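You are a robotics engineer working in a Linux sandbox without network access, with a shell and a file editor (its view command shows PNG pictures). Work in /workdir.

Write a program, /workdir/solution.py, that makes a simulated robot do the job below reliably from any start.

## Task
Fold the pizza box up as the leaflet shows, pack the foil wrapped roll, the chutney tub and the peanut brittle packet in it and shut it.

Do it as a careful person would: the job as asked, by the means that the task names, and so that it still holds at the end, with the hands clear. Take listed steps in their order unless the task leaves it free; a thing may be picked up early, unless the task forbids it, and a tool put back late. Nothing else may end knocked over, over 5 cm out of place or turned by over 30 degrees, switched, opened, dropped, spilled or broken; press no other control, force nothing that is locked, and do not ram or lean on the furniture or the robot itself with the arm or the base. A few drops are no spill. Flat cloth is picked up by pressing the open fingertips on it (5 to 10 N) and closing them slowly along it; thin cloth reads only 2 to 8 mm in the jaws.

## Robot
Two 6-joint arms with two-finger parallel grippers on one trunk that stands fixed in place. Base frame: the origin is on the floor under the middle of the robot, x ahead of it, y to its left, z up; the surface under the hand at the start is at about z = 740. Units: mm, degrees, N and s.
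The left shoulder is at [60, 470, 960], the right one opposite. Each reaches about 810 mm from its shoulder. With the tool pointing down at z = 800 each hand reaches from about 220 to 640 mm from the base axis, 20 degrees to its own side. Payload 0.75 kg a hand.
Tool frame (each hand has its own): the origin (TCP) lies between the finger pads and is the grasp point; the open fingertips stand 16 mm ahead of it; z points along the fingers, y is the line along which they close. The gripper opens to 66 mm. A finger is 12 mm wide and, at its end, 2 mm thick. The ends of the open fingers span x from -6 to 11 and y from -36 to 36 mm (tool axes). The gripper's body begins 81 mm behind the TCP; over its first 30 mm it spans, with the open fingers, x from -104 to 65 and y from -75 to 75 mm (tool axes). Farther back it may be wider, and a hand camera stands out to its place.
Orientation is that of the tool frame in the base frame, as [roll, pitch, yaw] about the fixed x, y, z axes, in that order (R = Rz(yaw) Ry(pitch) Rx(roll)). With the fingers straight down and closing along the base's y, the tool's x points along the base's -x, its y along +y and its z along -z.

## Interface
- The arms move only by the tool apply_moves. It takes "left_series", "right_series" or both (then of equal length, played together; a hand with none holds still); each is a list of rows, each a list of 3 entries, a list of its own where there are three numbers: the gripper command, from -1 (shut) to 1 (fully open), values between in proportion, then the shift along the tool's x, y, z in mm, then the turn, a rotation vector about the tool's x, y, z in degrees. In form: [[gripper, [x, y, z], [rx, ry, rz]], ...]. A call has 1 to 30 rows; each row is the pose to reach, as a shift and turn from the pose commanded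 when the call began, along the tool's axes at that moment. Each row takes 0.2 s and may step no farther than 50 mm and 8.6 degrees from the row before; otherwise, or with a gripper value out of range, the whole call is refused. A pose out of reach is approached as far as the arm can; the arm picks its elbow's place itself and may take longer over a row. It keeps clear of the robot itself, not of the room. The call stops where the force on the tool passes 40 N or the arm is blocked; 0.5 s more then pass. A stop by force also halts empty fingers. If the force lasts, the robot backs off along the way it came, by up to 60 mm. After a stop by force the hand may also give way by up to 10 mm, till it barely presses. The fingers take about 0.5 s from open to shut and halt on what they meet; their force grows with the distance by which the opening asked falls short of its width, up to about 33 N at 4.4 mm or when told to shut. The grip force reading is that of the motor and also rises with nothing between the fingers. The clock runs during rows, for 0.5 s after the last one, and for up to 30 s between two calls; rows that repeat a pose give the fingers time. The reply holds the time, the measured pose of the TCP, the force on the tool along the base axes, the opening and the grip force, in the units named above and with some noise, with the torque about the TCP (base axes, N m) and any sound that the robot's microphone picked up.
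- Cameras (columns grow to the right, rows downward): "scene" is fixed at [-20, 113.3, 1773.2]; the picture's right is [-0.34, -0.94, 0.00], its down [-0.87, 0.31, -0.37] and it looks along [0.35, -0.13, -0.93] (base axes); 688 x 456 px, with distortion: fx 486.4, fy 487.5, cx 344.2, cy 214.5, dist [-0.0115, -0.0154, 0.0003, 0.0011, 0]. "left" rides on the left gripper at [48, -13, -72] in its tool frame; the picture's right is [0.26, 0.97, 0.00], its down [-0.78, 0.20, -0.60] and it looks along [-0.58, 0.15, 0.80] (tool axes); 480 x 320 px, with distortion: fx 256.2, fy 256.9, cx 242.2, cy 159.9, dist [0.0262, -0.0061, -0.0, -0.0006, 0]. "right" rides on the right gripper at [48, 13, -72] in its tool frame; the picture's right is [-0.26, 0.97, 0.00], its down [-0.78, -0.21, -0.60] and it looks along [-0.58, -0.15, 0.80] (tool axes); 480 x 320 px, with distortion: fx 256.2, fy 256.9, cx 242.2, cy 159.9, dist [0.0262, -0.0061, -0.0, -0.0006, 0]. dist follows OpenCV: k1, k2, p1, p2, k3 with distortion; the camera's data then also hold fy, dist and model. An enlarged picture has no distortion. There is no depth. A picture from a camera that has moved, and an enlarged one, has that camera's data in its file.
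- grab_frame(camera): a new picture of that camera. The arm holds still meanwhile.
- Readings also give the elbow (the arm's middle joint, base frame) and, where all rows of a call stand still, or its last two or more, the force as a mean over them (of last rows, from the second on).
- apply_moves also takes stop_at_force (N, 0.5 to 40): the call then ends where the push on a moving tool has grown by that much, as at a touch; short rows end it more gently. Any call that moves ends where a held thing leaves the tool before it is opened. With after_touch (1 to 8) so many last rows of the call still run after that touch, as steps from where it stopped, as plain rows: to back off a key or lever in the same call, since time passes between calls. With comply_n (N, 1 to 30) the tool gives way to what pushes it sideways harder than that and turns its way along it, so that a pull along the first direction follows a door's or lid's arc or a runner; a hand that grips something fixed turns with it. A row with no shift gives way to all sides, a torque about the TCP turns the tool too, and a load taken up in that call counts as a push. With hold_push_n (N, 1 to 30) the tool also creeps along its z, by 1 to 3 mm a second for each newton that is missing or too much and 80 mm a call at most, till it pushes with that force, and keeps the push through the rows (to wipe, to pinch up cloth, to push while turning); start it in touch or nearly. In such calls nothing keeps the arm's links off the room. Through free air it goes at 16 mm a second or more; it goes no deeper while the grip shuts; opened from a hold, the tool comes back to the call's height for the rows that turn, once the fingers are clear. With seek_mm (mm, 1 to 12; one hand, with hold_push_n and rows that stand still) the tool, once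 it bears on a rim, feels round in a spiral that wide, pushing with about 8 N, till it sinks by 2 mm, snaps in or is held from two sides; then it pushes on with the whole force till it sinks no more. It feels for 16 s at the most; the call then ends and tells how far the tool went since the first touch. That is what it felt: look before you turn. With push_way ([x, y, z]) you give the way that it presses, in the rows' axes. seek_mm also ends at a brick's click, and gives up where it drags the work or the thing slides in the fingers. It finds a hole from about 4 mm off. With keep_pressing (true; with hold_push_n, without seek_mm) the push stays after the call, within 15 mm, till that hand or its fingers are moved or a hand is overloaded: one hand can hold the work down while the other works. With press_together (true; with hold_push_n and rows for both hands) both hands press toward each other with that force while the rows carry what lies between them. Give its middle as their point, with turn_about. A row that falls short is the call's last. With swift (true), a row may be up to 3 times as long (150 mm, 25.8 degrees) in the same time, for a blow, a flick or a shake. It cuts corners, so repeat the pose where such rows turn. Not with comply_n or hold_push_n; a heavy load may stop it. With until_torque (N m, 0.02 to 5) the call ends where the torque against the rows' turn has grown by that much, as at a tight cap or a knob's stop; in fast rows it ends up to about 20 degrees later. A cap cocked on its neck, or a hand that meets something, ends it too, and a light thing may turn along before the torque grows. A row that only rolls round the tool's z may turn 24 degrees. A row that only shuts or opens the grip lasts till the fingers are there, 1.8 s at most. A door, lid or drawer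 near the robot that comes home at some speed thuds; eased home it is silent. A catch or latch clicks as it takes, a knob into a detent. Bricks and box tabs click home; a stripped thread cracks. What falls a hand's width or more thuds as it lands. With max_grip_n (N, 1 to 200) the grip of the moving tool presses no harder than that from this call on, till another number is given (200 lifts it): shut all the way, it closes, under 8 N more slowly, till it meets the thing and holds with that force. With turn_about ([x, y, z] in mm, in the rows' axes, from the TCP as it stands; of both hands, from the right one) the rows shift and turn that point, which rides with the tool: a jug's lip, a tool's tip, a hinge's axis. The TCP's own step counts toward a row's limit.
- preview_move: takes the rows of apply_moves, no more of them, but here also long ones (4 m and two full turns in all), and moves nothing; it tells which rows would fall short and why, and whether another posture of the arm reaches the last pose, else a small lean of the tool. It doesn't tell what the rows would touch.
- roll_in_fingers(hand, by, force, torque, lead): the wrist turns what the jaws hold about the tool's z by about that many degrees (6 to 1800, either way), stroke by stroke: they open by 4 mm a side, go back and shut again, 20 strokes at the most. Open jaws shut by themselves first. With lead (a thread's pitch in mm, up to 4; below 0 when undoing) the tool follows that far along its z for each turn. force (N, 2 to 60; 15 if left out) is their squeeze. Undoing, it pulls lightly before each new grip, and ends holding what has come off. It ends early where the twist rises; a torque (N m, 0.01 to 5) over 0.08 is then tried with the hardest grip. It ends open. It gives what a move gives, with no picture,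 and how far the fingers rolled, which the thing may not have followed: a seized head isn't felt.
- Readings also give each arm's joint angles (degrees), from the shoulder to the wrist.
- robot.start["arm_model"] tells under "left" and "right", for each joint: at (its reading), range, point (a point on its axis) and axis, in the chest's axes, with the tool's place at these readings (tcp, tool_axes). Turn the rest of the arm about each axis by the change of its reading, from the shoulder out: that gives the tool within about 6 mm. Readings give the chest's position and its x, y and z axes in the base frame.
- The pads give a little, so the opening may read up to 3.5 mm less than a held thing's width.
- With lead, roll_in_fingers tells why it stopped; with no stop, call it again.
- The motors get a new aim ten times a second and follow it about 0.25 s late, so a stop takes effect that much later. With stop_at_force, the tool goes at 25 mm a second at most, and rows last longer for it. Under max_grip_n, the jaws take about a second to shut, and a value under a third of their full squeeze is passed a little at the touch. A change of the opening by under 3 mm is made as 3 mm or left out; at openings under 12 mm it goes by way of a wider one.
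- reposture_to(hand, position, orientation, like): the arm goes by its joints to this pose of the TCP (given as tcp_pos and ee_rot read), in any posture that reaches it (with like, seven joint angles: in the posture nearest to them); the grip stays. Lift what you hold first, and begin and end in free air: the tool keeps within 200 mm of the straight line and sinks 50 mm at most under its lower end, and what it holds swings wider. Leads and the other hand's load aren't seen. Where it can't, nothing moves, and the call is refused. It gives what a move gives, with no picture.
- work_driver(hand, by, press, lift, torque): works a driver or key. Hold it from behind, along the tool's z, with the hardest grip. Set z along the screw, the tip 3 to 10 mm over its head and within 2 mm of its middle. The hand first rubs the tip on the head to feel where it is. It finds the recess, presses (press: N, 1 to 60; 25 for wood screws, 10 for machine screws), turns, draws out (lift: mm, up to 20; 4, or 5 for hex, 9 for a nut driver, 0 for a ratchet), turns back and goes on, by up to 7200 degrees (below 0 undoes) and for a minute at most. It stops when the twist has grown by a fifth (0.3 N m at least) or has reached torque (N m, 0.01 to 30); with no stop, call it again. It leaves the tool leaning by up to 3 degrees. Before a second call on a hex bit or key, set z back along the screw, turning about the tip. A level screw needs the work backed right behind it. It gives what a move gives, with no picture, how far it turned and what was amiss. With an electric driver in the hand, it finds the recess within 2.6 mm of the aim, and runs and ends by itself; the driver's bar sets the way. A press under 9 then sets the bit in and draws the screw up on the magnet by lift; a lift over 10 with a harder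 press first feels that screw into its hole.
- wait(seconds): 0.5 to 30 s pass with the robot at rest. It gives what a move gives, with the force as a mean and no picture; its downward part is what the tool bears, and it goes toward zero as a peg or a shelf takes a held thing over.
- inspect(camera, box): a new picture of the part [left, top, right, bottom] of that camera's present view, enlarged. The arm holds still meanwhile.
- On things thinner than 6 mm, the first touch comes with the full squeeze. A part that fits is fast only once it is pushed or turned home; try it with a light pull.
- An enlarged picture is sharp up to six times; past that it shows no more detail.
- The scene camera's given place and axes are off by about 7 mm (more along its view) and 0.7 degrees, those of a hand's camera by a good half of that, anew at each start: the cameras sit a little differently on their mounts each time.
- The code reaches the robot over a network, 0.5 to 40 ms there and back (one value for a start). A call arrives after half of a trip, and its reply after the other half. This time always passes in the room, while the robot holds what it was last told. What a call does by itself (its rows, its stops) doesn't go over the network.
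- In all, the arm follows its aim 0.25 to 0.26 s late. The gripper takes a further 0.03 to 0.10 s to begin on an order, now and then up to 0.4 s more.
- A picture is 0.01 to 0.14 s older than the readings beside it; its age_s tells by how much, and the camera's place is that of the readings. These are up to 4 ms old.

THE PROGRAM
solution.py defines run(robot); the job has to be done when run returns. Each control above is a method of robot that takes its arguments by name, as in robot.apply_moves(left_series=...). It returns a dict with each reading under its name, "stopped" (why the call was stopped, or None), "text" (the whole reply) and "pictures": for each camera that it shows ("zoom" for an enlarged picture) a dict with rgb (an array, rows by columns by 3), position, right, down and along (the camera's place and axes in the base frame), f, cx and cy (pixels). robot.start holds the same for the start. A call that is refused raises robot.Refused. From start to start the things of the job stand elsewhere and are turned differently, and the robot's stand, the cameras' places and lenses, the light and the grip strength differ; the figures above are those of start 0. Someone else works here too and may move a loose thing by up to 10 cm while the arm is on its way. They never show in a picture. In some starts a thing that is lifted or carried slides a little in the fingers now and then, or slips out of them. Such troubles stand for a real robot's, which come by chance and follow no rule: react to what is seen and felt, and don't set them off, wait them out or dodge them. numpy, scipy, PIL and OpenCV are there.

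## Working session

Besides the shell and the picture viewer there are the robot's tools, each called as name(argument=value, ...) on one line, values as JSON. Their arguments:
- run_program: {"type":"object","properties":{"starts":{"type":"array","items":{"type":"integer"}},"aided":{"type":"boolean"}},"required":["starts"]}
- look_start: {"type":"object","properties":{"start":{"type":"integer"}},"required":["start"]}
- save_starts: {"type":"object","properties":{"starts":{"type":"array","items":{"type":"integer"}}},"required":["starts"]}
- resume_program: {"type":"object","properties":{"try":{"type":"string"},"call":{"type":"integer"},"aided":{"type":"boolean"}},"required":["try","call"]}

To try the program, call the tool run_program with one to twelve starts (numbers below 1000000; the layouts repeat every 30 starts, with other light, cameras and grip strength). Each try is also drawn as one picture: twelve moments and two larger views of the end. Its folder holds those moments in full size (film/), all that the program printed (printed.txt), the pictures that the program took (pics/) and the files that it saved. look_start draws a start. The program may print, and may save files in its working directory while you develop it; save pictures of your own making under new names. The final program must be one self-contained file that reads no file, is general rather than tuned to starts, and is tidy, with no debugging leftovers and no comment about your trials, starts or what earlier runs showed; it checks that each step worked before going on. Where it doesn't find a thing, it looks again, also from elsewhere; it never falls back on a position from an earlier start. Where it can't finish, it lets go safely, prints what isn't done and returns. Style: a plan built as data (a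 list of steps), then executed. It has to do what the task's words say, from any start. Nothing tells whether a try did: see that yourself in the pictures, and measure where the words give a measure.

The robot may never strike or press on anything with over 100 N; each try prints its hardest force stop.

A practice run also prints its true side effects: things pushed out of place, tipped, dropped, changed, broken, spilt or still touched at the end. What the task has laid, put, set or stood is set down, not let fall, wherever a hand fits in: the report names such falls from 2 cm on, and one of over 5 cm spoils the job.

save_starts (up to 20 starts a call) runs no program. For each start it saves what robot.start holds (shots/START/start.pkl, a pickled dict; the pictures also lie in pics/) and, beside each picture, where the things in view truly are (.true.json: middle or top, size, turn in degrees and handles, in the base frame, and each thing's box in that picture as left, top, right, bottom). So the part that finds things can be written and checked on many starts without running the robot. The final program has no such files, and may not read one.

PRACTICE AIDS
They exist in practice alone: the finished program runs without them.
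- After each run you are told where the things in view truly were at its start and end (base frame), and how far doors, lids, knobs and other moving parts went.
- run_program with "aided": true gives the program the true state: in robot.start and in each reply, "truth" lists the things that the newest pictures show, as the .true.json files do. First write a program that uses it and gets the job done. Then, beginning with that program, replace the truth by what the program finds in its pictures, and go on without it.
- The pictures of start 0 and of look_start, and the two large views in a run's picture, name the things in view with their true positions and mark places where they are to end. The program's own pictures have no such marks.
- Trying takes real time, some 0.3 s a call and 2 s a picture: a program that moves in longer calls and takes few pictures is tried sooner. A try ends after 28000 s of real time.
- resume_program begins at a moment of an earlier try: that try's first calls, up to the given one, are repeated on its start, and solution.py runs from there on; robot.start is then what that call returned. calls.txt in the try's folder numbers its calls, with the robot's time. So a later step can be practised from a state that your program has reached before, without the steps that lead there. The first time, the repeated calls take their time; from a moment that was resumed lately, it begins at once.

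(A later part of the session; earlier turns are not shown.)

```bash
cd /workdir && cat src/c_motion.py && cat src/dev.py && cat tmp/lift.py
```

```text
# ---------------------------------------------------------------- the robot

# A waypoint: tool pose, jaw opening, push of the fingertips (N); None keeps what was.
To = namedtuple("To", "pose jaw push by_joints", defaults=(None, None, None, False))
FREE = np.zeros(3)
REST = {"left": pose((270, 500, 1000), DOWN), "right": pose((270, -560, 1000), DOWN)}
SIDE = {"left": 1, "right": -1}
OTHER = {"left": "right", "right": "left"}
HULL = np.array([(x, y, z) for xs, ys, zs in (((-20, 20), (-78, 78), (-72, -100)), ((58,), (-25, 25), (-68, -92)),
                                              ((-104,), (-22, 22), (-100, -150)))
                 for x in xs for y in ys for z in zs], float)      # corners of the gripper's body


def finger(R, point, width=0.0, which=0):
    """Tool pose that puts the inner end of one fingertip (which: +1, -1; 0 for the middle) at a point."""
    return pose(point - R @ (TIP + which * width / 2 * Y), R)


class Arm:
    """What one arm has been told."""

    def __init__(self, chain, q):
        self.chain, self.jaw = chain, JAW
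        self.restart(q)
        self.halted(q)

    def restart(self, q):
        """Go on from where the arm stands."""
        self.wanted, self.push, self.way, self.trim = q, FREE, np.zeros(6), np.zeros(6)
        self.aim = q - self.chain.lag(q, FREE)[0]

    def halted(self, q):
        """After a stop the robot commands what holds the arm where it is; that is known only roughly."""
        self.sent, self.rough = self.chain.forward(q - self.chain.lag(q, FREE)[0])[0], True

    def command(self, q, push):
        """The pose to ask for so that the joints come to q in spite of load and friction."""
        give, friction = self.chain.lag(q, push)
        self.way = np.clip(self.way + (q - give - self.aim) / 0.15, -1, 1)
        self.wanted, self.push, self.aim = q, push, q - give
        return self.chain.forward(self.aim + friction * self.way + self.trim)[0]


class Body:
    """The robot, driven in true coordinates."""

    def __init__(self, robot):
        self.robot, self.reply = robot, robot.start
        chest = np.array(robot.start["chest position"], float)
        self.chains = {h: Chain(robot.start["arm_model"][h], chest) for h in HANDS}
        self.arms = {h: Arm(self.chains[h], self.q(h)) for h in HANDS}
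        for hand in HANDS:
            self.confirm(hand)
        self.belief = Belief(self.chains)
        self.overview = View("scene", robot.start["pictures"]["scene"])
        self.leaflet, self.heard = np.zeros((0, 2)), ""

    def q(self, hand):
        return np.array(self.reply[hand + "_joint angles"], float)[Chain.USED]

    def read(self, hand):
        R = Rotation.from_euler("xyz", self.reply[hand + "_ee_rot"], degrees=True).as_matrix()
        return pose(self.reply[hand + "_tcp_pos"], R)

    def tool(self, hand):
        return self.belief.correction(hand, self.q(hand)) @ self.read(hand)

    def goal(self, hand):
        q = self.arms[hand].wanted
        return self.belief.correction(hand, q) @ self.chains[hand].forward(q)[0]

    def miss(self, hand):
        """How far the fingertips stand from where they are to be."""
        return apply(self.tool(hand), TIP) - apply(self.goal(hand), TIP)

    def width(self, hand):
        return self.reply[hand + "_grip_width"]

    def posture(self, hand, goal):
        """Joint readings for a goal in the elbow-up posture, or None."""
        q = self.belief.joints_for(hand, goal, self.chains[hand].natural(goal))
        if q is not None:
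            q[5] = (q[5] + 180) % 360 - 180
        return q

    def leaflet_foot(self, low, high):
        """The least x that the leaflet takes up between these y."""
        x, y = self.leaflet.T
        return x[(y > low) & (y < high)].min(initial=1000.0)

    def roomy(self, goal):
        """Whether the gripper's body is clear of the table, the robot's plate and shoulders and the leaning leaflet."""
        return all(z > TABLE + 28 and (x > 188 or z > 842) and np.hypot(x - 60, abs(y) - 470) > 140
                   and x < self.leaflet_foot(y - 30, y + 30) + (z - TABLE) / 2 - 10 for x, y, z in apply(goal, HULL))

    def can(self, hand, *goals):
        """Whether the hand can go through these poses."""
        if not all(map(self.roomy, goals)):
            return False
        q = self.posture(hand, goals[0])
        for goal in goals[1:]:
            if self.chains[hand].margin(q) > 4:
                q = self.belief.joints_for(hand, goal, q)
        return self.chains[hand].margin(q) > 4

    def rows(self, hand, path, pace):
        """Waypoints cut into steps of (joint readings, opening, push)."""
        arm, rows = self.arms[hand], []
        here, q, jaw, push = self.goal(hand), arm.wanted, arm.jaw, arm.push
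        for to in path:
            goal, new_jaw, new_push = (old if new is None else new for old, new in zip((here, jaw, push), to))
            far, turn = gap(here, goal)
            far = max(far, np.linalg.norm(new_push - push))
            if to.by_joints:
                arm.trim = np.zeros(6)
                end = self.posture(hand, goal)
                n = 1 if end is None else int(max(far / pace, np.abs(end - q).max() / 5, turn / 5)) + 1
                steps = [end] if end is None else list(np.linspace(q, end, n + 1)[1:])
            else:
                n, steps = int(max(far / pace, turn / min(6, pace / 2))) + 1, []
                for i in range(n):
                    steps.append(q if q is None else self.belief.joints_for(hand, blend(here, goal, (i + 1) / n), q))
                    q = steps[-1]
            if min(map(arm.chain.margin, steps)) < 0:
                raise OutOfReach(f"the {hand} hand cannot reach {goal[:3, 3].round()}", self.homeward(hand, goal))
            shares = np.arange(1, n + 1) / n
            rows += [(step, jaw + (new_jaw - jaw) * t, push + (new_push - push) * t) for step, t in zip(steps, shares)]
            here, q, jaw, push = goal, steps[-1], new_jaw, new_push
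        return rows

    def move(self, paths, pace=30.0, carrying=False, **options):
        """Run the hands' waypoints together. Unless a thing is being carried, card that slips from between the
        fingers is no reason to stop."""
        for h, path in paths.items():
            if path[0].by_joints and self.arms[h].rough:
                self.confirm(h)
        plans = {h: self.rows(h, path, pace) for h, path in paths.items()}
        watch(self, plans)
        still = {h: (arm.sent, arm.jaw) for h, arm in self.arms.items()}
        rows = []
        for i in range(max(map(len, plans.values()))):
            steps = {h: plan[min(i, len(plan) - 1)] for h, plan in plans.items()}
            rows.append({**still, **{h: (self.arms[h].command(q, push), jaw) for h, (q, jaw, push) in steps.items()}})
        hands, slips = list(plans), 0
        while rows:
            rows = self.in_small_steps(rows)
            done = self.send(hands, rows[:30], options)
            stopped = self.reply["stopped"]
            if stopped:
                hands, slips = HANDS, slips + 1
                for h, arm in self.arms.items():
                    arm.halted(self.q(h))
                if carrying or slips > 8 or "left the tool" not in stopped:
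                    for h, arm in self.arms.items():
                        arm.restart(self.q(h))
                    if "out of reach" in stopped:
                        raise OutOfReach(stopped.split(";")[0], X if "robot's body" in stopped else FREE)
                    raise Trouble(stopped.split(";")[0])
            rows = rows[done:]

    def confirm(self, hand):
        """In free air, make the robot's commanded pose exactly the one on record."""
        arm = self.arms[hand]
        turn = Rotation.from_matrix(arm.sent[:3, :3]).as_euler("xyz", degrees=True)
        self.reply = self.robot.reposture_to(hand=hand, position=arm.sent[:3, 3].tolist(), orientation=turn.tolist(),
                                             like=self.reply[hand + "_joint angles"])
        arm.rough = False

    def in_small_steps(self, rows):
        last, steps = {h: arm.sent for h, arm in self.arms.items()}, []
        for row in rows:
            n = int(max(np.max(np.divide(gap(last[h], row[h][0]), (48, 8.3))) for h in HANDS)) + 1
            steps += [{h: (blend(last[h], row[h][0], (k + 1) / n), row[h][1]) for h in HANDS} for k in range(n)]
            last = {h: row[h][0] for h in HANDS}
        return steps

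    def send(self, hands, rows, options):
        """One call of rows; gives how many of them were run."""
        series = {}
        for h in hands:
            arm, series[h + "_series"] = self.arms[h], []
            back = inv(arm.sent)
            for row in rows:
                arm.sent, arm.jaw = row[h]
                step = back @ arm.sent
                grip = float(np.clip(2 * arm.jaw / JAW - 1, -1, 1))
                series[h + "_series"].append([grip, step[:3, 3].tolist(), np.degrees(rotvec(step[:3, :3])).tolist()])
        self.reply = self.robot.apply_moves(**series, **options)
        self.listen()
        short = re.search(r"\w+ hand out of reach.*", self.reply["text"])
        if short and not self.reply["stopped"]:
            self.reply["stopped"] = short[0]
        if not self.reply["stopped"]:
            return len(rows)
        row = re.search(r"row (\d+)", self.reply["stopped"])
        return int(row[1]) - 1 if row else len(rows) - 1

    def go(self, hand, *path, **options):
        self.move({hand: path}, **options)

    def listen(self):
        self.heard += " ".join(re.findall(r"heard:.*", self.reply["text"]))

    def dwell(self, seconds=6.0):
        self.reply = self.robot.wait(seconds=seconds)
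        self.listen()

    def homeward(self, hand, goal):
        return unit((self.chains[hand].points[1] - goal[:3, 3]) * (1, 1, 0))

    def drawn_in(self, hand, goal):
        """A pose shifted toward the shoulder as far as it takes to reach it."""
        options = (pose(shift * self.homeward(hand, goal)) @ goal for shift in range(0, 100, 5))
        return next((T for T in options if self.chains[hand].margin(self.posture(hand, T)) > 1), goal)

    def above(self, hand, goal):
        return self.drawn_in(hand, pose(max(0, TABLE + 160 - goal[2, 3]) * Z) @ goal)

    def reach(self, hand, to, grip=10):
        """Come down to a waypoint from above, with the grip limited to so many N from now on."""
        self.go(hand, To(self.above(hand, to.pose), to.jaw, FREE, True), pace=45, max_grip_n=grip)
        self.go(hand, to)

    def rest(self, *hands):
        """Take the hands up and out of the scene camera's view of the table."""
        paths = {}
        for hand in hands:
            here = self.goal(hand)
            if gap(here, REST[hand])[0] > 30:
                up = self.above(hand, pose(max(0, TABLE + 150 - here[2, 3]) * SIDE[hand] * Y / 2) @ here)
                paths[hand] = To(up, None, FREE), To(REST[hand], JAW, FREE, True)
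        if paths:
            self.move(paths, pace=45)

    def view_from(self, hand, target, R, nearest=200):
        """A picture of a point by a hand's camera, with about these tool axes, from as near as may be; or None."""
        back = np.cross(target - self.chains[hand].points[1], Z)
        for lean, distance in product((0, 12, -12, 24, -24, 36), range(nearest, 400, 30)):
            axes = spin(back, lean) @ R
            goal = pose(target - axes @ (vec(48, 0, -72) + distance * vec(-0.42, 0, 0.91)), axes)
            if goal[2, 3] > TABLE + 95 and self.can(hand, goal):
                try:
                    self.reach(hand, To(goal, JAW))
                except OutOfReach:
                    pass        # the view from where the hand has got to serves as well
                return self.picture(hand)
        return None

    def settle(self, hand, within=1.2, **options):
        """Work against friction until the hand stands at its goal."""
        arm = self.arms[hand]
        for _ in range(3):
            if np.linalg.norm(self.miss(hand)) < within:
                break
            miss = np.clip(arm.wanted - self.q(hand), -1.5, 1.5)
            arm.trim = np.clip(arm.trim + 0.8 * miss, -0.8, 0.8)
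            arm.way = np.where(np.abs(miss) > 0.15, np.sign(miss), arm.way)
            self.go(hand, To(), **options)

    def picture(self, camera):
        view = View(camera, self.robot.grab_frame(camera=camera)["pictures"][camera])
        if camera != "scene":
            view.q, view.width = self.q(camera), self.width(camera)
        return view

    def enlarged(self, points, margin=10):
        """An enlarged scene picture that holds these points."""
        uv = self.overview.pixels(apply(inv(self.belief.eye(self.overview)), points))
        size = self.overview.rgb.shape[1::-1]
        box = np.r_[np.clip(uv.min(0) - margin, 0, np.subtract(size, 40)), np.clip(uv.max(0) + margin, 40, size)]
        return View("scene", self.robot.inspect(camera="scene", box=[int(b) for b in box])["pictures"]["zoom"])

# ---- dev helpers
import pickle, os
np.set_printoptions(precision=1,suppress=True,linewidth=200)
TN={'right side':'near side','left side':'far side','front wall':'front','wall top':'top','inner wall':'inner','back wall':'back','lid':'lid','right front ear':'near front ear','left front ear':'far front ear','right back ear':'near back ear','left back ear':'far back ear','left lid wing':'far wing','right lid wing':'near wing','lid flap':'flap'}
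def short(n): return ''.join(w[0] for w in n.split()) if ' ' in n else n
def truth(r):
    t=r.get('truth'); t=t['things'] if isinstance(t,dict) else t
    return {o['name']:o for o in t or []}
LASTA={}; DEV={}
def tru(r):
    T=truth(r); s=''
    if 'pizza box' in T: b=T['pizza box']; s=f"{I(b['centre'])} {(b['yaw'])%360-180:.0f} t{b['tilt']} "
    if s==LASTA.get('box'): s=''
    else: LASTA['box']=s
    for k,v in TN.items():
        if 'pizza box '+k in T and abs(T['pizza box '+k]['now']-LASTA.get(v,0))>1.5: LASTA[v]=T['pizza box '+k]['now']; s+=f"{short(v)}={LASTA[v]:.0f} "
    return s
def LOG(*a):
    with open('log.txt','a') as f: print(*a,file=f)
class Rec:
    def __init__(s,robot): s.robot=robot; s.start=robot.start; s.Refused=robot.Refused; s.calls=[]; s.n=0; s.time=0; s.seen={}
    def __getattr__(s,name):
        def f(**kw):
            r=getattr(s.robot,name)(**kw); s.n+=1; s.time=r.get('time_s') or s.time
            if r.get('truth'): s.seen=truth(r)
            s.calls.append((name,kw,{k:v for k,v in r.items() if k!='pictures'}))
            if r.get('stopped'): LOG('STOP',s.n,r['stopped'][:110])
            extra=[l for l in r['text'].split('\n') if not l.startswith(('left_','right_','chest','time_s','taken','left joints','right joints')) and 'times; it has' not in l and not l.startswith('stop')]
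            if extra: LOG('TEXT',s.n,extra)
            return r
        return f
def est(b):
    x=b.belief.x[Belief.BOX]; return f"est {x[:3]} {np.degrees(x[5]):.1f} "+' '.join(f"{short(k)}={v:.0f}~{b.belief.doubt(k):.0f}" for k,v in b.belief.angles.items() if abs(v)>1)
def overlay(belief,view,k=1):
    im=cv2.resize(view.rgb[...,::-1],None,fx=k,fy=k,interpolation=cv2.INTER_CUBIC); M=inv(belief.eye(view))@belief.box
    for (n,v),T in zip(PANELS.items(),panel_poses(belief.angles).values()):
        for poly in [v[3]]+(SLOTS if n=='floor' else []):
            poly=np.array(poly); P=np.vstack([np.linspace(a,b,12) for a,b in zip(poly,np.roll(poly,-1,0))])
            Q=apply(M@T,np.c_[P,np.full(len(P),CARD)]); ok=(Q[:,2]>10)&(np.linalg.norm(Q[:,:2],axis=1)<1.5*Q[:,2]); uv=(view.pixels(Q)+.5)*k-.5
            for i in range(0,len(P)-1):
                if ok[i] and ok[i+1]: cv2.line(im,tuple((uv[i]*16).astype(int).tolist()),tuple((uv[i+1]*16).astype(int).tolist()),(0,255,0),1,cv2.LINE_AA,4)
    return im
def pack_(o):
    if type(o).__name__ in KL: return ('@',type(o).__name__,pack_({k:v for k,v in o.__dict__.items() if k not in('robot','smooth','tones','tint','outline')}))
    if isinstance(o,set): return {i.name for i in o}
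    if isinstance(o,dict): return {k:pack_(v) for k,v in o.items() if k!='pictures'}
    return o
def unpack_(o):
    if isinstance(o,tuple) and len(o)==3 and isinstance(o[0],str) and o[0]=='@': c=globals()[o[1]]; x=c.__new__(c); x.__dict__.update(unpack_(o[2])); return review(x) if o[1]=='View' else x
    if isinstance(o,dict): return {k:unpack_(v) for k,v in o.items()}
    return o
KL=('Body','Folder','Worker','Packer','Arm','Chain','Belief','View')
def save(b,name):
    pickle.dump((pack_(b),b.robot.n),open(name+'.pkl','wb')); LOG('saved',name,'at call',b.robot.n)
def load(robot,path,cls=None):
    d,n=pickle.load(open('/workdir/runs/'+path+'.pkl','rb')); b=unpack_(d); b.robot=robot; robot.n=n
    if cls: b.__class__=cls
    b.outcomes=[]; b.astray={i for i in ITEMS if i.name in DEV.get('astray',getattr(b,'astray',set()))}; b.leeway=np.zeros(3)
    for a in b.arms.values(): a.rough=getattr(a,'rough',False)
    return b
def review(v):
    pic=dict(rgb=v.rgb,f=v.f,fy=v.K[1,1],cx=v.K[0,2],cy=v.K[1,2],dist=v.dist,right=v.given[:3,0],down=v.given[:3,1],along=v.given[:3,2],position=v.given[:3,3])
    w=View(v.camera,pic); w.q,w.width=v.q,v.width; return w
class Enough(Exception): pass
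def run(robot):
    r=Rec(robot); import time; t=time.time()
    try: main(r)
    except Enough: LOG('enough')
    except Exception:
        import traceback; LOG('\n'.join(l for l in traceback.format_exc().split('\n') if l.startswith('  File') or not l.startswith(' ')))
    LOG('END sim',r.time,'real %.0f cpu %.0f'%(time.time()-t,time.process_time()))
    pickle.dump(r.calls,open('calls.pkl','wb'))
def job(robot,first=0,last=99,state=None):
    w=load(robot,state,Worker) if state else Worker(robot)
    for i,step in enumerate(PLAN):
        if first<=i<=last:
            t=attempt(w,step)
            if t: LOG('FAILED',step.what,t); print('FAILED',step.what); return w
    LOG('DONE call',robot.n); pickle.dump((pack_(w),robot.n),open(f's{last+1}.pkl','wb')); return w
def begin(b,step):
    i=PLAN.index(step); n=DEV.setdefault('try',{}); n[i]=n.get(i,0)+1
    LOG(f'== {i}.{n[i]} {step.what} (call {b.robot.n}, {b.robot.time:.0f}s)'); pickle.dump((pack_(b),b.robot.n),open(f's{i}'+(f'_{n[i]}' if n[i]>1 else '')+'.pkl','wb'))
    if n[i]>DEV.get('most',9): raise Enough
def note(*a): LOG(*a)
def troubled(b,e): LOG('TROUBLE',b.robot.n,str(e)[:150])
def verr(b):
    T=b.robot.seen; bel=b.belief; x=bel.x[bel.BOX]; s=f'{I(x[:2])},{np.degrees(x[5]):.0f}'
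    if 'pizza box' in T: o=T['pizza box']; s+=f" e{I(x[:2]-o['centre'][:2])},{np.degrees(x[5])-(o['yaw']%360-180):.0f}"
    for k,v in TN.items():
        t=T.get('pizza box '+k,{}).get('now'); a=bel.angles[v]; old=DEV.get('a'+v,(0,0))
        if abs(a-old[0])>2 or t is not None and abs(t-old[1])>2: DEV['a'+v]=(a,old[1] if t is None else t); s+=f" {short(v)}={a:.0f}"+('' if t is None else f'/{t:.0f}')
    return s
def dump(b,name,**k):
    if DEV.get('dump',1): pickle.dump(pack_(dict(k,chains=b.chains,truth=b.robot.seen,after=(b.belief.x,b.belief.P))),open(f'{name}{b.robot.n}.pkl','wb'))
def looked(b,views,before,guesses,results):
    LOG(b.robot.n,'look',' '.join('/'.join('%.0f'%(100*f) for f in r[1]) for r in results),verr(b)); dump(b,'look',views=dict(enumerate(views)),before=before,guesses=guesses)
def calibrated(b,view,before,fit):
    bel=b.belief; h=view.camera; rel=lambda: apply(inv(bel.box)@b.tool(h),TIP); p=rel(); x=bel.x; bel.x=before[0]; d=p-rel(); bel.x=x
    LOG(b.robot.n,'cal',h[0],'%.2f'%fit,I(p),'d',d); dump(b,'cal',views={0:view},before=before)
def spotted(b,item,view,where,seen):
    if view is None: return LOG('no view')
    o=b.robot.seen.get(item.name); yaw=lambda P: np.degrees(np.arctan2(P[1,0],P[0,0]))
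    LOG(b.robot.n,'spot',item.name[0],I(where[:2,3]),None if seen is None else f'd{I((seen-where)[:2,3])},{(yaw(seen)-yaw(where)+90)%180-90:.0f}',o and f"true {I(o['centre'])}"); DEV['ns']=DEV.get('ns',0)+1; dump(b,f'spot{DEV["ns"]}_',views={0:view},where=where)
def I(v): return ','.join(str(int(round(x))) for x in v)
def tips(b,h,tag=''):
    if not DEV.get('tips',1): return
    B=inv(b.belief.box); T=B@b.tool(h); w=b.width(h)
    LOG(b.robot.n,tag,h[0],I(apply(T,TIP+w/2*Y)),I(apply(T,TIP-w/2*Y)),'e',I(apply(T,TIP)-apply(B@b.goal(h),TIP)),'w',w,b.reply[h+'_grip_force'],'|',tru(b.reply))
def _boxpts(x0,x1,y0,y1,z0,z1,st=9):
    g=[np.linspace(a,b,max(2,int(abs(b-a)/st)+1)) for a,b in((x0,x1),(y0,y1),(z0,z1))]
    P=np.array(np.meshgrid(*g)).reshape(3,-1).T
    return P[(np.isin(P[:,0],(x0,x1)))|(np.isin(P[:,1],(y0,y1)))|(np.isin(P[:,2],(z0,z1)))]
_HB=np.vstack([_boxpts(-20,20,-78,78,-100,-72),_boxpts(20,60,-25,25,-92,-66),_boxpts(-104,-40,-22,22,-150,-100),_boxpts(-35,35,-35,35,-200,-100)])
def hand_pts(T,w):
    F=[]
    for z in np.arange(16,-73,-8):
        hx=np.interp(z,(-45,16),(27,5)); t=np.interp(z,(-45,16),(21,2.5))
        F+=[(x+2.5*(z>0),s*(w/2+y),z) for s in(1,-1) for x in(-hx,0,hx) for y in(0,t)]
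    return apply(T,np.vstack([F,_HB]))
def arm_pts(b,h,q,w):
    T,pts,_=b.chains[h].forward(q); C=b.belief.correction(h,q)
    return hand_pts(C@T,w),np.linspace(pts[2],pts[4],14)
def clear_(b,st):
    (a,fa),(c,fc)=[arm_pts(b,h,*st[h]) for h in HANDS]; ta=cKDTree(a)
    return min(ta.query(c)[0].min(),ta.query(fc)[0].min()-30,cKDTree(c).query(fa)[0].min()-30)
def watch(b,plans):
    if not DEV.get('watch',1): return
    n=max(map(len,plans.values())); worst=(99,0)
    for i in sorted(set(range(0,n,2))|{n-1}):
        st={h:(a.wanted,a.jaw) for h,a in b.arms.items()}
        st.update({h:p[min(i,len(p)-1)][:2] for h,p in plans.items()})
        if np.linalg.norm(b.chains['left'].forward(st['left'][0])[0][:3,3]-b.chains['right'].forward(st['right'][0])[0][:3,3])<330: worst=min(worst,(clear_(b,st),i))
    if worst[0]<DEV.get('clear',9): LOG('   CLEAR',b.robot.n+1,'%.0f at %d/%d'%(*worst,n))
def fine(b,h,tag,name):
    B=inv(b.belief.box); T=B@b.tool(h); w=b.width(h); t=truth(b.reply); k=[k for k,v in TN.items() if v==name][0]
    LOG(b.robot.n,tag,apply(T,TIP+w/2*Y),apply(T,TIP-w/2*Y),'w',w,b.reply[h+'_grip_force'],'F',I(b.reply[h+'_contact_force']),'a',t.get('pizza box '+k,{}).get('now'),t.get('pizza box',{}).get('centre'))
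def lift(self,name,grip=10,press=22,steps=None,stance=None,pace=8,squeeze=7.0,level0=LEVEL,out=3,top=None,station=None):
    hand, st, length, camera, stance0, lean, least, _ = EDGES[name]; stance=stance or stance0; station=st if station is None else station
    rest, F = max(0.0, self.belief.angles[name]), self.crease(name, station)
    side, outward = np.sign(F[:3, 0] @ camera), F[:3, 1]
    R = spin(Y, -side * lean) @ aim(-Z, side * X)
    def at(tilt, jaw, height=0.0):
        return F @ finger(spin(X, tilt) @ R, vec(0, -stance, height + CARD / 2), jaw, -np.sign(R[1, 1]))
    def span(tilt):
        rise = np.sin(np.radians(rest - LEVEL)) + stance / length * np.sin(np.radians(tilt - LEVEL))
        return length * np.sqrt(1 - rise ** 2) + stance * np.cos(np.radians(tilt))
    def slant():
        across = self.tool(hand)[:3, 1]
        return np.degrees(np.arcsin(across[2] * np.sign(across @ outward)))
    def stage(tilt, squeeze=squeeze):
        jaw = span(tilt) + slack
        return To(at(tilt, jaw), min(jaw - squeeze, JAW))
    level, slack, snug = level0, 0.0, span(level0)
    wide = min(JAW, snug + 7)
    self.reach(hand, To(at(level, wide, 8), wide),grip)
    self.settle(hand)
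    self.go(hand, To(at(level, wide)), To(push=-7 * Z), pace=6)
    self.go(hand, To(at(level, snug), snug), To(), To(push=-press * Z - out * outward), pace=6)
    for _ in range(3):
        if abs(slant() - level0) < 0.35: break
        level -= slant() - level0
        self.go(hand, To(at(level, snug)))
    fine(self,hand,'level %.1f %.1f'%(level,slant()),name)
    self.go(hand, stage(level, 10), To(), To())
    fine(self,hand,'grip %.1f'%slant(),name)
    slack = np.clip(self.width(hand) - snug, -5, 2)
    top = top or max(least, np.interp(rest, (0, 5, 12), (18, 27, 36)))
    for t in steps or []:
        self.go(hand,stage(t),pace=pace); fine(self,hand,'t %d %.1f'%(t,slant()),name)
    self.go(hand, *([] if steps else [stage(top / 2)]), stage(top), *[To()] * 5, pace=pace)
    fine(self,hand,'top',name)
    self.go(hand, stage(top / 2), stage(top / 2, -5), To(push=FREE), pace=10)
    self.go(hand, self.raised(hand, 0, 0, 10), self.raised(hand, 0, 0, 75))
def trial(w,name,**k):
    LOG('--',name,k); w.place_box(name); w.foresee({name: (w.angle(name) + 8, 10)}); lift(w,name,**k); w.look(('right',w.crease_y(name)))
```

```bash
cd /workdir && sed -n 200,420p src/d_fold.py
```

```text
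    def on_front(self, angle, radius, jaw=JAW, force=0.0):
        point = vec(0, 86.5, CARD / 2) + polar(angle, radius) + polar(angle - 90, CARD / 2)
        return self.across_front(point[1:], 45, jaw, polar(angle + 90, force))

    def loosen_front(self, hand):
        """Lift the front wall by the raised edge of its inner wall, so that it stays off the table."""
        def at(y, z):
            return self.across_front((y, z), 30)

        def bent(front, inner):
            return at(*apply(panel_poses(dict(front=front, top=10, inner=inner))["inner"], (0, 184, 0))[1:])

        self.reach(hand, at(202, 14))
        self.settle(hand)
        self.go(hand, at(202, 5), at(181, 5), at(178, 20), bent(15, 30), bent(30, 42), bent(42, 46), pace=6)
        self.dwell()
        tips(self, hand, 'lifted')
        self.go(hand, bent(25, 35), bent(10, 22), at(205, 35), pace=10)

    def curl_inner(self, hand):
        """Fold the inner wall far over the front wall, which the other hand holds down."""
        B, R = self.belief.box, leaning(hand, 40)

        def at(y, z, push=FREE):
            return To(B @ finger(R, vec(0, y, z)), JAW, B[:3, :3] @ push)

        def bent(angle):
            off = CARD / 2 + 4.5 * abs(polar(angle - 140)[2])
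            point = vec(0, 144.2, 2.8) + polar(angle, 38) + polar(angle - 90, off)
            return at(*point[1:], polar(angle + 90, np.interp(angle, (30, 150), (1, 4))))

        self.reach(hand, at(206, 15))
        self.settle(hand)
        self.go(hand, at(206, 6), at(186, 6), pace=6)
        tips(self, hand, 'under')
        self.go(hand, *map(bent, range(26, 157, 10)), pace=6)
        self.dwell()
        tips(self, hand, 'curl')
        self.go(hand, *map(bent, (130, 105, 80)), at(175, 60), pace=10)

    def raise_front(self, hand):
        """Wedge a finger under the front wall and stand it up against the ears."""
        at = self.across_front
        self.reach(hand, at((158, 12), 45))
        self.settle(hand)
        self.go(hand, at((158, 3), 45), at((156, 2), 45, push=-4 * Z), at((132, 2), 45, push=-4 * Z), pace=5)
        tips(self, hand, 'under')
        self.go(hand, *[self.on_front(angle, 40, force=4) for angle in (20, 45, 65, 92)], pace=6)
        self.dwell(4)
        tips(self, hand, 'up')
        self.go(hand, self.on_front(65, 42), self.on_front(35, 48), pace=10)
        self.go(hand, self.raised(hand, 0, 40, 50))

    def hold_sides(self, hand):
        """Lay the fingers on the back ears and press: that stands both side walls upright and pins the box."""
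        R, B = leaning(hand, 55, False), self.belief.box
        self.reach(hand, To(B @ finger(R, vec(0, -60, 62)), JAW))
        self.settle(hand)
        self.go(hand, To(B @ finger(R, vec(0, -60, 45))), To(push=-12 * Z), pace=5)
        self.go(hand, To(jaw=58), To(jaw=52), To(jaw=46), To(push=-20 * Z), pace=5)
        tips(self, hand, 'hold')

    def roll_front(self, hand):
        """One finger holds the front wall upright; the other turns the inner wall down over the ears."""
        def spanning(top, inner, height, down):
            outer = vec(0, 87.9, height)
            across = outer - apply(panel_poses(dict(front=90, top=top, inner=inner))["inner"], (0, 181, 0))
            tilt = np.degrees(np.arctan2(-across[2], across[1]))
            return self.across_front(outer[1:], tilt, np.linalg.norm(across), vec(0, -3, -down))

        start = self.on_front(35, 48)
        self.reach(hand, start._replace(pose=pose((0, 40, 50)) @ start.pose), 200)
        self.go(hand, start, pace=15)
        self.go(hand, self.on_front(55, 47), self.on_front(72, 43, force=2), self.on_front(90, 38, force=3),
                self.on_front(90, 38, jaw=48, force=3), pace=5)
        tips(self, hand, 'up')
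        for stage in ((3, 85, 36, 0), (5, 102, 33, 1), (8, 120, 29, 3), (12, 138, 24, 5), (25, 140, 20, 6)):
            self.go(hand, spanning(*stage), pace=5)
            tips(self, hand, stage)
        self.go(hand, self.across_front((87.9, 18), 0, 12, -6 * Z), To(self.across_front((87.9, 18), 0, 9).pose, 0),
                To(), To())
        self.dwell(4)
        tips(self, hand, 'shut')

    def bear_on_rim(self, hand, goal, most):
        """Press down harder step by step until the force passes `most`, then lift the fingers.
        Tells whether they have stayed on the rim."""
        for force in range(18, 40, 5):
            self.go(hand, To(goal, push=-force * Z), *[To()] * 5, pace=4)
            tips(self, hand, force)
            slipped = apply(self.tool(hand), TIP)[2] < TABLE + 46
            if slipped or np.linalg.norm(self.reply[hand + "_contact_force"]) > most:
                break
        self.dwell(4)
        tips(self, hand, 'pressed')
        self.go(hand, To(push=FREE), self.drawn_back(hand, 16), pace=8)
        return not slipped

    def ease_grip(self, hand, play):
        """Keep the shut jaws snug on what they hold, but without squeezing it. The gripper leaves out small changes;
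        if it ignores the force limit, it is opened by `play` mm instead."""
        self.go(hand, To(), To(), To(), max_grip_n=3)
        if self.reply[hand + "_grip_force"] > 10:
            self.go(hand, To(jaw=self.width(hand) + play), To(), To(), To(), max_grip_n=200)
        tips(self, hand, 'eased')

    def press_rim(self, hand):
        """Press the rim of the double wall, which the other hand spans, until both tabs have clicked."""
        B, R = self.belief.box, aim(vec(0.45, 0.2, -1), -Y)

        def at(y, z, force=0.0):
            return To(B @ finger(R, vec(-55, y, z)), 0, -force * Z)

        self.go(hand, To(B @ finger(R, vec(-66, 10, 110)), 0, FREE, True), To(at(83, 64).pose @ pose(-18 * Z)))
        for y, play in ((83.5, 2.0), (85.5, 2.5), (82.0, 2.2), (85.0, 1.8)):
            self.go(hand, at(y, 64), pace=6)
            self.settle(hand)
            self.go(hand, at(y, 57), at(y, 56, 10), pace=4)
            tips(self, hand, 'touch')
            self.ease_grip(OTHER[hand], play)
            self.bear_on_rim(hand, at(y, 54).pose, 32)
            if self.has_clicked():
                break
            self.go(OTHER[hand], To(jaw=0), To(), To(), max_grip_n=200)
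        self.go(hand, self.drawn_back(hand, 25), self.raised(hand, -10, -90, 25))

    def has_clicked(self):
        return self.heard.count("click") >= 2

    def seat_rim(self, hand):
        """Press the finished front wall's rim down with a fingertip over each tab."""
        def at(z):
            return self.belief.box @ finger(leaning(hand, -14), vec(0, 83.5, z))

        self.reach(hand, To(at(66), JAW))
        self.settle(hand)
        self.go(hand, To(at(57)), To(at(56), push=-10 * Z), pace=4)
        seated = self.bear_on_rim(hand, at(54), 27)
        self.go(hand, self.raised(hand, 0, 0, 50))
        return seated

    def hold_rim(self, hand):
        """Lay the fingers on the front wall's rim and press."""
        R, B = leaning(hand, 55, False), self.belief.box
        self.reach(hand, To(B @ finger(R, vec(0, 76, 66)), 56))
        self.settle(hand)
        self.go(hand, To(B @ finger(R, vec(0, 76, 56))), To(push=-20 * Z), pace=5)
        tips(self, hand, 'rim')

    def lift_lid(self, hand):
        """Take the flat lid by a wing and swing it up with the back wall, so that it stays off the table."""
        B, grip = self.belief.box, finger(leaning(hand, 40, False), vec(-77, -222, 27))

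        def at(angle):
            return To(B @ panel_poses(dict(back=angle))["lid"] @ grip)

        self.reach(hand, To(B @ grip @ pose(-55 * Z), 26))
        self.go(hand, at(0))
        self.settle(hand)
        self.go(hand, To(jaw=0), To(), To())
        tips(self, hand, 'wing')
        self.go(hand, *[at(angle) for angle in np.linspace(0, 60, 7)], pace=12)
        self.dwell()
        tips(self, hand, 'up')
        self.go(hand, at(45), at(30), To(jaw=26), To(), To(), pace=12)
        self.go(hand, self.drawn_back(hand, 55))

    def on_lid(self, hand, back, lid, station=-283.0, off=3.0):
        """Waypoint with both fingertips on the outside of the lid."""
        B, T = self.belief.box, panel_poses(dict(back=back, lid=lid))["lid"]
        R = leaning(hand, np.interp(back + lid, (20, 60), (50, 60)), False)
        return To(B @ finger(R, apply(T, (0, station, -off))), 50)

    def push_lid(self, hand, stages):
        """Get behind the open lid and push it through these stages of back wall angle, lid angle and station."""
        back, lid = self.belief.angles["back"], self.belief.angles["lid"]
        self.reach(hand, self.on_lid(hand, back, lid, -355, 0 if back + lid < 40 else 40))
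        self.go(hand, self.on_lid(hand, back, lid, -335, 22), self.on_lid(hand, back, lid, off=22), pace=12)
        self.go(hand, *[self.on_lid(hand, *stage) for stage in stages if stage[0] + stage[1] > back + lid + 10], pace=10)
        tips(self, hand, 'pushed')

    def tucking(self, lid, flap, down=28.0, above=0.0):
        """Waypoint with one fingertip on the lid and the other on its flap."""
        B, poses = self.belief.box, panel_poses(dict(back=90, lid=lid, flap=flap))
        front = apply(poses["flap"], (0, -300 - down, 0))
        across = front - apply(poses["lid"], (0, -270, 0))
        R, jaw = spin(X, np.degrees(np.arctan2(across[2], across[1]))) @ DOWN, np.linalg.norm(across)
        return To(B @ finger(R, front + above * Z, jaw, 1), jaw)

    def tuck_flap(self):
        """The left hand takes the lowered lid over and tucks its flap in while the right one backs the box."""
        B, flap, R = self.belief.box, self.belief.angles["flap"], leaning("right", 50, False)
        self.go("left", self.tucking(64, flap, above=40)._replace(by_joints=True), self.tucking(64, flap, above=8),
                max_grip_n=20)
        self.go("left", self.tucking(68, flap), pace=6)
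        tips(self, 'left', 'take')
        self.go("right", self.raised("right", 0, -90, 10), To(B @ finger(R, vec(0, -115, 44)), 50))
        self.go("right", To(B @ finger(R, vec(0, -91, 44))), pace=6)
        self.go("left", self.tucking(70, 75), self.tucking(71, 92), pace=5)
        for flap in (120, 132, 142):
            for stage in ((72, flap), (76, flap - 3, 26), (80, flap - 10, 22)):
                self.go("left", self.tucking(*stage), pace=5)
                tips(self, 'left', stage)
            if self.miss("left")[2] < 5:
                break
        else:
            raise Trouble("the flap catches on the front wall")
        self.go("left", To(B @ finger(DOWN, vec(0, 35, 76), 50, -1), 50), To(B @ finger(DOWN, vec(0, 35, 56), 50, -1)),
                To(push=-8 * Z), pace=5)
        self.dwell()
        tips(self, 'left', 'press')
        self.go("right", self.raised("right", 0, -60, 20))
        self.unpin("left")
```

```bash
cd /workdir && python3 tmp/grips.py 101; cat tmp/grips.py; sed -n '/== 22.1/,$p' runs/101_start61/log.txt | cut -c1-200 | head -70
```

```text
101_start60 |##|##|##|...#|...#|.#
101_start61 |##|##|....#|......#|...#|#.#
101_start62 |##|##|##|##|.#|..#
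101_start64 |##|##|.##|.##|..#|##
101_start65 |##|#.#|..#|.#.|....#|.#
101_start71 |##|##|.#|....|...#|#.#
101_start74 |##|##|.#
101_start75 
101_start78 |##|##|...|............#|....................
101_start81 |##|##|.#|##|##|.#
101_start88 |##|..#|..|.#|..|..#
101_start89 |##|..|.#|...#|.....#|##
import glob,re,sys,collections
for d in sorted(sum([glob.glob(f'runs/{a}_*') for a in sys.argv[1:]],[])):
    L=open(d+'/log.txt').read().split('\n'); out=[]; step=''
    for i,l in enumerate(L):
        if l.startswith('=='):
            s=l.split()[1].split('.')[0]
            if s!=step and s in '7 8 9 17 18 19'.split(): out.append('|')
            step=s
        if ' grip ' in l:
            m=re.search(r'w (\S+) (\S+)',L[i+1]); a=re.search(r'(?:ns|fs|inner|nw|fw|flap)=(\d+)',L[i+1])
            out.append('#' if a and int(a[1])>14 else '.')
    print(d[5:],''.join(out))
== 22.1 pack the foil wrapped roll (call 850, 1857s)
855 spot f 398,207 d4,1,0 true 400,206,752
857 lowered l 32,126,5 31,186,5 e 0,0,-1 w 59.8 0.0 | back=38 nbe=85 fbe=84 
858 took l 31,139,3 30,174,4 e -1,1,-3 w 35.0 5.4 | 
863 down l -1,-56,6 -1,-21,6 e -1,1,-1 w 35.0 5.4 | lid=3 
869 look 99 369,52,-1 e1,2,-1
== 22.2 pack the foil wrapped roll (call 874, 1902s)
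886 spot f 390,554 None true 366,11,755
886 spot f 390,554 None true 366,11,755
886 spot f 390,554 d0,0,0 true 366,11,755
889 spot f 390,554 None true 366,11,755
892 spot f 390,554 None true 366,11,755
895 spot f 390,554 None true 366,11,755
TROUBLE 895 the foil wrapped roll is not where it was
897 look 99 369,52,-1 e1,2,-1
== 22.3 pack the foil wrapped roll (call 897, 1937s)
909 spot f 389,555 None true 366,11,755
909 spot f 389,555 None true 366,11,755
909 spot f 389,555 d0,0,0 true 366,11,755
912 spot f 389,555 None true 366,11,755
915 spot f 389,555 None true 366,11,755
918 spot f 389,555 None true 366,11,755
TROUBLE 918 the foil wrapped roll is not where it was
920 look 99 369,52,-1 e1,2,-1
== 22.4 pack the foil wrapped roll (call 920, 1971s)
932 spot f 388,553 None true 366,11,755
932 spot f 388,553 None true 366,11,755
932 spot f 388,553 d0,0,0 true 366,11,755
935 spot f 388,553 None true 366,11,755
938 spot f 388,553 None true 366,11,755
941 spot f 388,553 None true 366,11,755
TROUBLE 941 the foil wrapped roll is not where it was
943 look 99 369,52,-1 e1,2,-1
== 22.5 pack the foil wrapped roll (call 943, 2006s)
955 spot f 682,-14 None true 366,11,755
955 spot f 682,-14 None true 366,11,755
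955 spot f 682,-14 d0,0,0 true 366,11,755
TROUBLE 955 there is no way to put the foil wrapped roll aside
956 look 99 369,52,-1 e1,2,-1
== 22.6 pack the foil wrapped roll (call 956, 2034s)
968 spot f 683,-13 None true 366,11,755
968 spot f 683,-13 None true 366,11,755
968 spot f 683,-13 d0,0,0 true 366,11,755
TROUBLE 968 there is no way to put the foil wrapped roll aside
969 look 99 369,52,-1 e1,2,-1
FAILED pack the foil wrapped roll there is no way to put the foil wrapped roll aside
END sim 2063.4 real 1205 cpu 49
```

```bash
cd /workdir && sed -n '/^# -.*items/,$p' src/b_vision.py; grep -n "^# ---" src/*.py; cat tmp/mask.py
```

```text
src/a_geom.py:30:# ---------------------------------------------------------------- poses
src/a_geom.py:94:# ---------------------------------------------------------------- the blank
src/a_geom.py:163:# ---------------------------------------------------------------- the arms
src/b_vision.py:2:# ---------------------------------------------------------------- pictures
src/c_motion.py:2:# ---------------------------------------------------------------- the robot
src/d_fold.py:3:# ---------------------------------------------------------------- folding
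src/dev.py:2:# ---- dev helpers
src/e_job.py:3:# ---------------------------------------------------------------- the job
import sys; sys.path.insert(0,'/workdir')
from lib import *
ims=[]
for f in sys.argv[1:]:
    d=unpack_(pickle.load(open('runs/'+f+'.pkl','rb'))); v=d['views'][0]
    t=v.tones.transpose(2,0,1); im=v.rgb[...,::-1].copy(); m=is_pale(*t)
    o=im.copy(); o[m]=(0,0,255)
    w=cv2.applyColorMap(np.clip(t[0]*170,0,255).astype(np.uint8),cv2.COLORMAP_JET)
    ims.append(np.hstack([cv2.resize(x,(480,320)) for x in (im,o,w)]))
cv2.imwrite('tmp/a.png',np.vstack(ims))
```

```bash
cd /workdir && sed -n '1,140p' src/b_vision.py
```

```text
# ---------------------------------------------------------------- pictures

def sample(image, uv):
    return map_coordinates(image, uv.T[::-1], order=1, mode="nearest")


def is_table(warmth, green, light):
    return (warmth < 0.2) & (light > -0.8)


def is_card(warmth, green, light):
    return (warmth > 0.6) & (warmth < 1.4) & (green < 0.17) & (light > -1.1)


def is_yellow(warmth, green, light):
    return (warmth > 1.0) & (green > 0.17)


def is_green(warmth, green, light):
    return (warmth < 1.0) & (green > 0.27) & (light > -0.45)


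def is_pale(warmth, green, light):
    return (warmth > 0.24) & (warmth < 0.62) & (np.abs(green) < 0.15) & (light > -0.35)


ROOM = np.array([[140.0, 780.0], [-800.0, 600.0]])      # x and y range of the maps


def cells(points, step):
    """Column and row of points in a map."""
    return ((np.asarray(points)[..., :2] - ROOM[:, 0]) / step)[..., ::-1]


def places(mask, step):
    return np.argwhere(mask) * step + ROOM[:, 0]


def disc(radius):
    return cv2.getStructuringElement(cv2.MORPH_ELLIPSE, (2 * int(radius) + 1,) * 2)


def blobs(mask, opening, closing):
    """The filled patches of a mask, as contours."""
    mask = cv2.morphologyEx(mask.astype(np.uint8), cv2.MORPH_CLOSE, disc(closing))
    mask = cv2.morphologyEx(mask, cv2.MORPH_OPEN, disc(opening))
    return cv2.findContours(mask, cv2.RETR_EXTERNAL, cv2.CHAIN_APPROX_NONE)[0]


class View:
    """One picture with its camera's data. Colours are taken as log ratios to the table's blue, which is free of the
    camera's cast; edge points are kept undistorted, about the picture's centre."""

    def __init__(self, camera, picture):
        self.camera, self.rgb, self.f = camera, picture["rgb"], picture["f"]
        self.K = np.array([[self.f, 0, picture["cx"]], [0, picture.get("fy", self.f), picture["cy"]], [0, 0, 1.0]])
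        self.dist = np.array(picture.get("dist", np.zeros(5)), float)
        axes = np.c_[picture["right"], picture["down"], picture["along"]]
        self.given = pose(picture["position"], Rotation.from_matrix(axes).as_matrix())
        self.smooth = cv2.GaussianBlur(self.rgb.astype(np.float32), (0, 0), 0.7) + 8
        red, green, blue = np.log(self.smooth).transpose(2, 0, 1)
        tones = np.dstack([red - blue, green - (red + blue) / 2, green])
        lit = tones[green > np.percentile(green, 80) - 0.7]
        table = np.median(lit[lit[:, 0] < np.percentile(lit[:, 0], 3) + 0.15], axis=0)
        self.tones = tones - table
        self.tones[(self.smooth.max(2) > 252) & (self.smooth.min(2) > 200)] = 0.4, 0, 0.8      # blown out: white
        self.tint = self.smooth[..., 0] - self.smooth[..., 2] * np.exp(table[0] + 0.4)
        self.q = self.width = self.outline = None

    def ideal(self, uv):
        if not len(uv):
            return np.zeros((0, 2))
        return cv2.undistortPoints(np.asarray(uv, float).reshape(-1, 1, 2), self.K, self.dist).reshape(-1, 2) * self.f

    def pixels(self, in_camera):
        points = np.asarray(in_camera, float).reshape(-1, 1, 3)
        return cv2.projectPoints(points, np.zeros(3), np.zeros(3), self.K, self.dist)[0].reshape(-1, 2)

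    def card_outline(self):
        """Points where brown card borders on the blue table, with outward normals."""
        tint, found = self.tint, []
        for across, (a, b) in enumerate(((tint[:-1], tint[1:]), (tint[:, :-1], tint[:, 1:]))):
            v, u = np.nonzero(a * b < 0)
            t = a[v, u] / (a[v, u] - b[v, u])
            found.append(np.c_[u + t * across, v + t * (1 - across)])
        uv = np.vstack(found)
        gy, gx = np.gradient(cv2.GaussianBlur(np.clip(self.tones[..., 0], 0, 0.8), (0, 0), 1.2))
        n = -np.c_[sample(gx, uv), sample(gy, uv)]
        n /= np.linalg.norm(n, axis=1)[:, None] + 1e-9

        def tones(depth):
            return [sample(tone, uv - depth * n) for tone in self.tones.transpose(2, 0, 1)]

        good = (is_card(*tones(2)) | is_card(*tones(3.5))) & (is_table(*tones(-2)) | is_table(*tones(-3.5)))
        good &= ~is_yellow(*tones(5))
        return self.ideal(uv[good]), n[good]

    def from_above(self, eye, height, step):
        """The tones on a level plane, as maps over x and y; not-a-number where the picture doesn't reach."""
        x, y = np.meshgrid(*(np.arange(low, high, step) for low, high in ROOM), indexing="ij")
        P = apply(inv(eye), np.dstack([x, y, np.full(x.shape, height)]))
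        xy = P[..., :2] / np.maximum(P[..., 2:], 1)
        r2 = np.square(xy).sum(2, keepdims=True)
        uv = xy * (1 + self.dist[0] * r2 + self.dist[1] * r2 ** 2) * np.diag(self.K)[:2] + self.K[:2, 2]
        uv = np.where(r2 < 2, uv, -9).astype(np.float32)
        maps = cv2.remap(self.tones, uv, None, cv2.INTER_LINEAR, borderValue=(np.nan,) * 3)
        return maps.transpose(2, 0, 1)

    def dark_outline(self):
        """Points where something black borders on anything lighter, with outward normals."""
        light = self.smooth.sum(2)
        level = np.log(light)
        v, u = np.nonzero(cv2.Canny(np.clip((level - 3) * 60, 0, 255).astype(np.uint8), 25, 60, L2gradient=True))
        gy, gx = np.gradient(level)
        uv, n = np.c_[u, v].astype(float), np.c_[gx[v, u], gy[v, u]]
        n /= np.linalg.norm(n, axis=1)[:, None] + 1e-9
        dark, bright = sample(light, uv - 4 * n), sample(light, uv + 4 * n)
        good = (bright > 1.6 * dark) & (dark < 0.5 * np.percentile(light, 85))
        uv, n, half = uv[good], n[good], (dark + bright)[good] / 2
        for _ in range(3):
            slope = np.maximum(sample(light, uv + n / 2) - sample(light, uv - n / 2), 1)
            uv = uv + n * np.clip((half - sample(light, uv)) / slope, -1, 1)[:, None]
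        return self.ideal(uv), n


def project_edges(points, tangents, f):
    """Ideal pixels and picture normals of edge points given in the camera's frame."""
    xy = points[:, :2] / np.maximum(points[:, 2:], 1)
    way = tangents[:, :2] - xy * tangents[:, 2:]
    way /= np.linalg.norm(way, axis=1)[:, None] + 1e-9
    return xy * f, np.c_[way[:, 1], -way[:, 0]]


def finger_edges(width):
    """Points and tangents along the outline of both fingertips, tool frame."""
    points, tangents = [], []
    for s in (1, -1):
        y = width / 2 + 0.1
        for a, b in (((7.2, y + 2.86, 16), (13.5, y + 14.9, -14)), ((-1.5, y, 16), (6.5, y, 16)),
```

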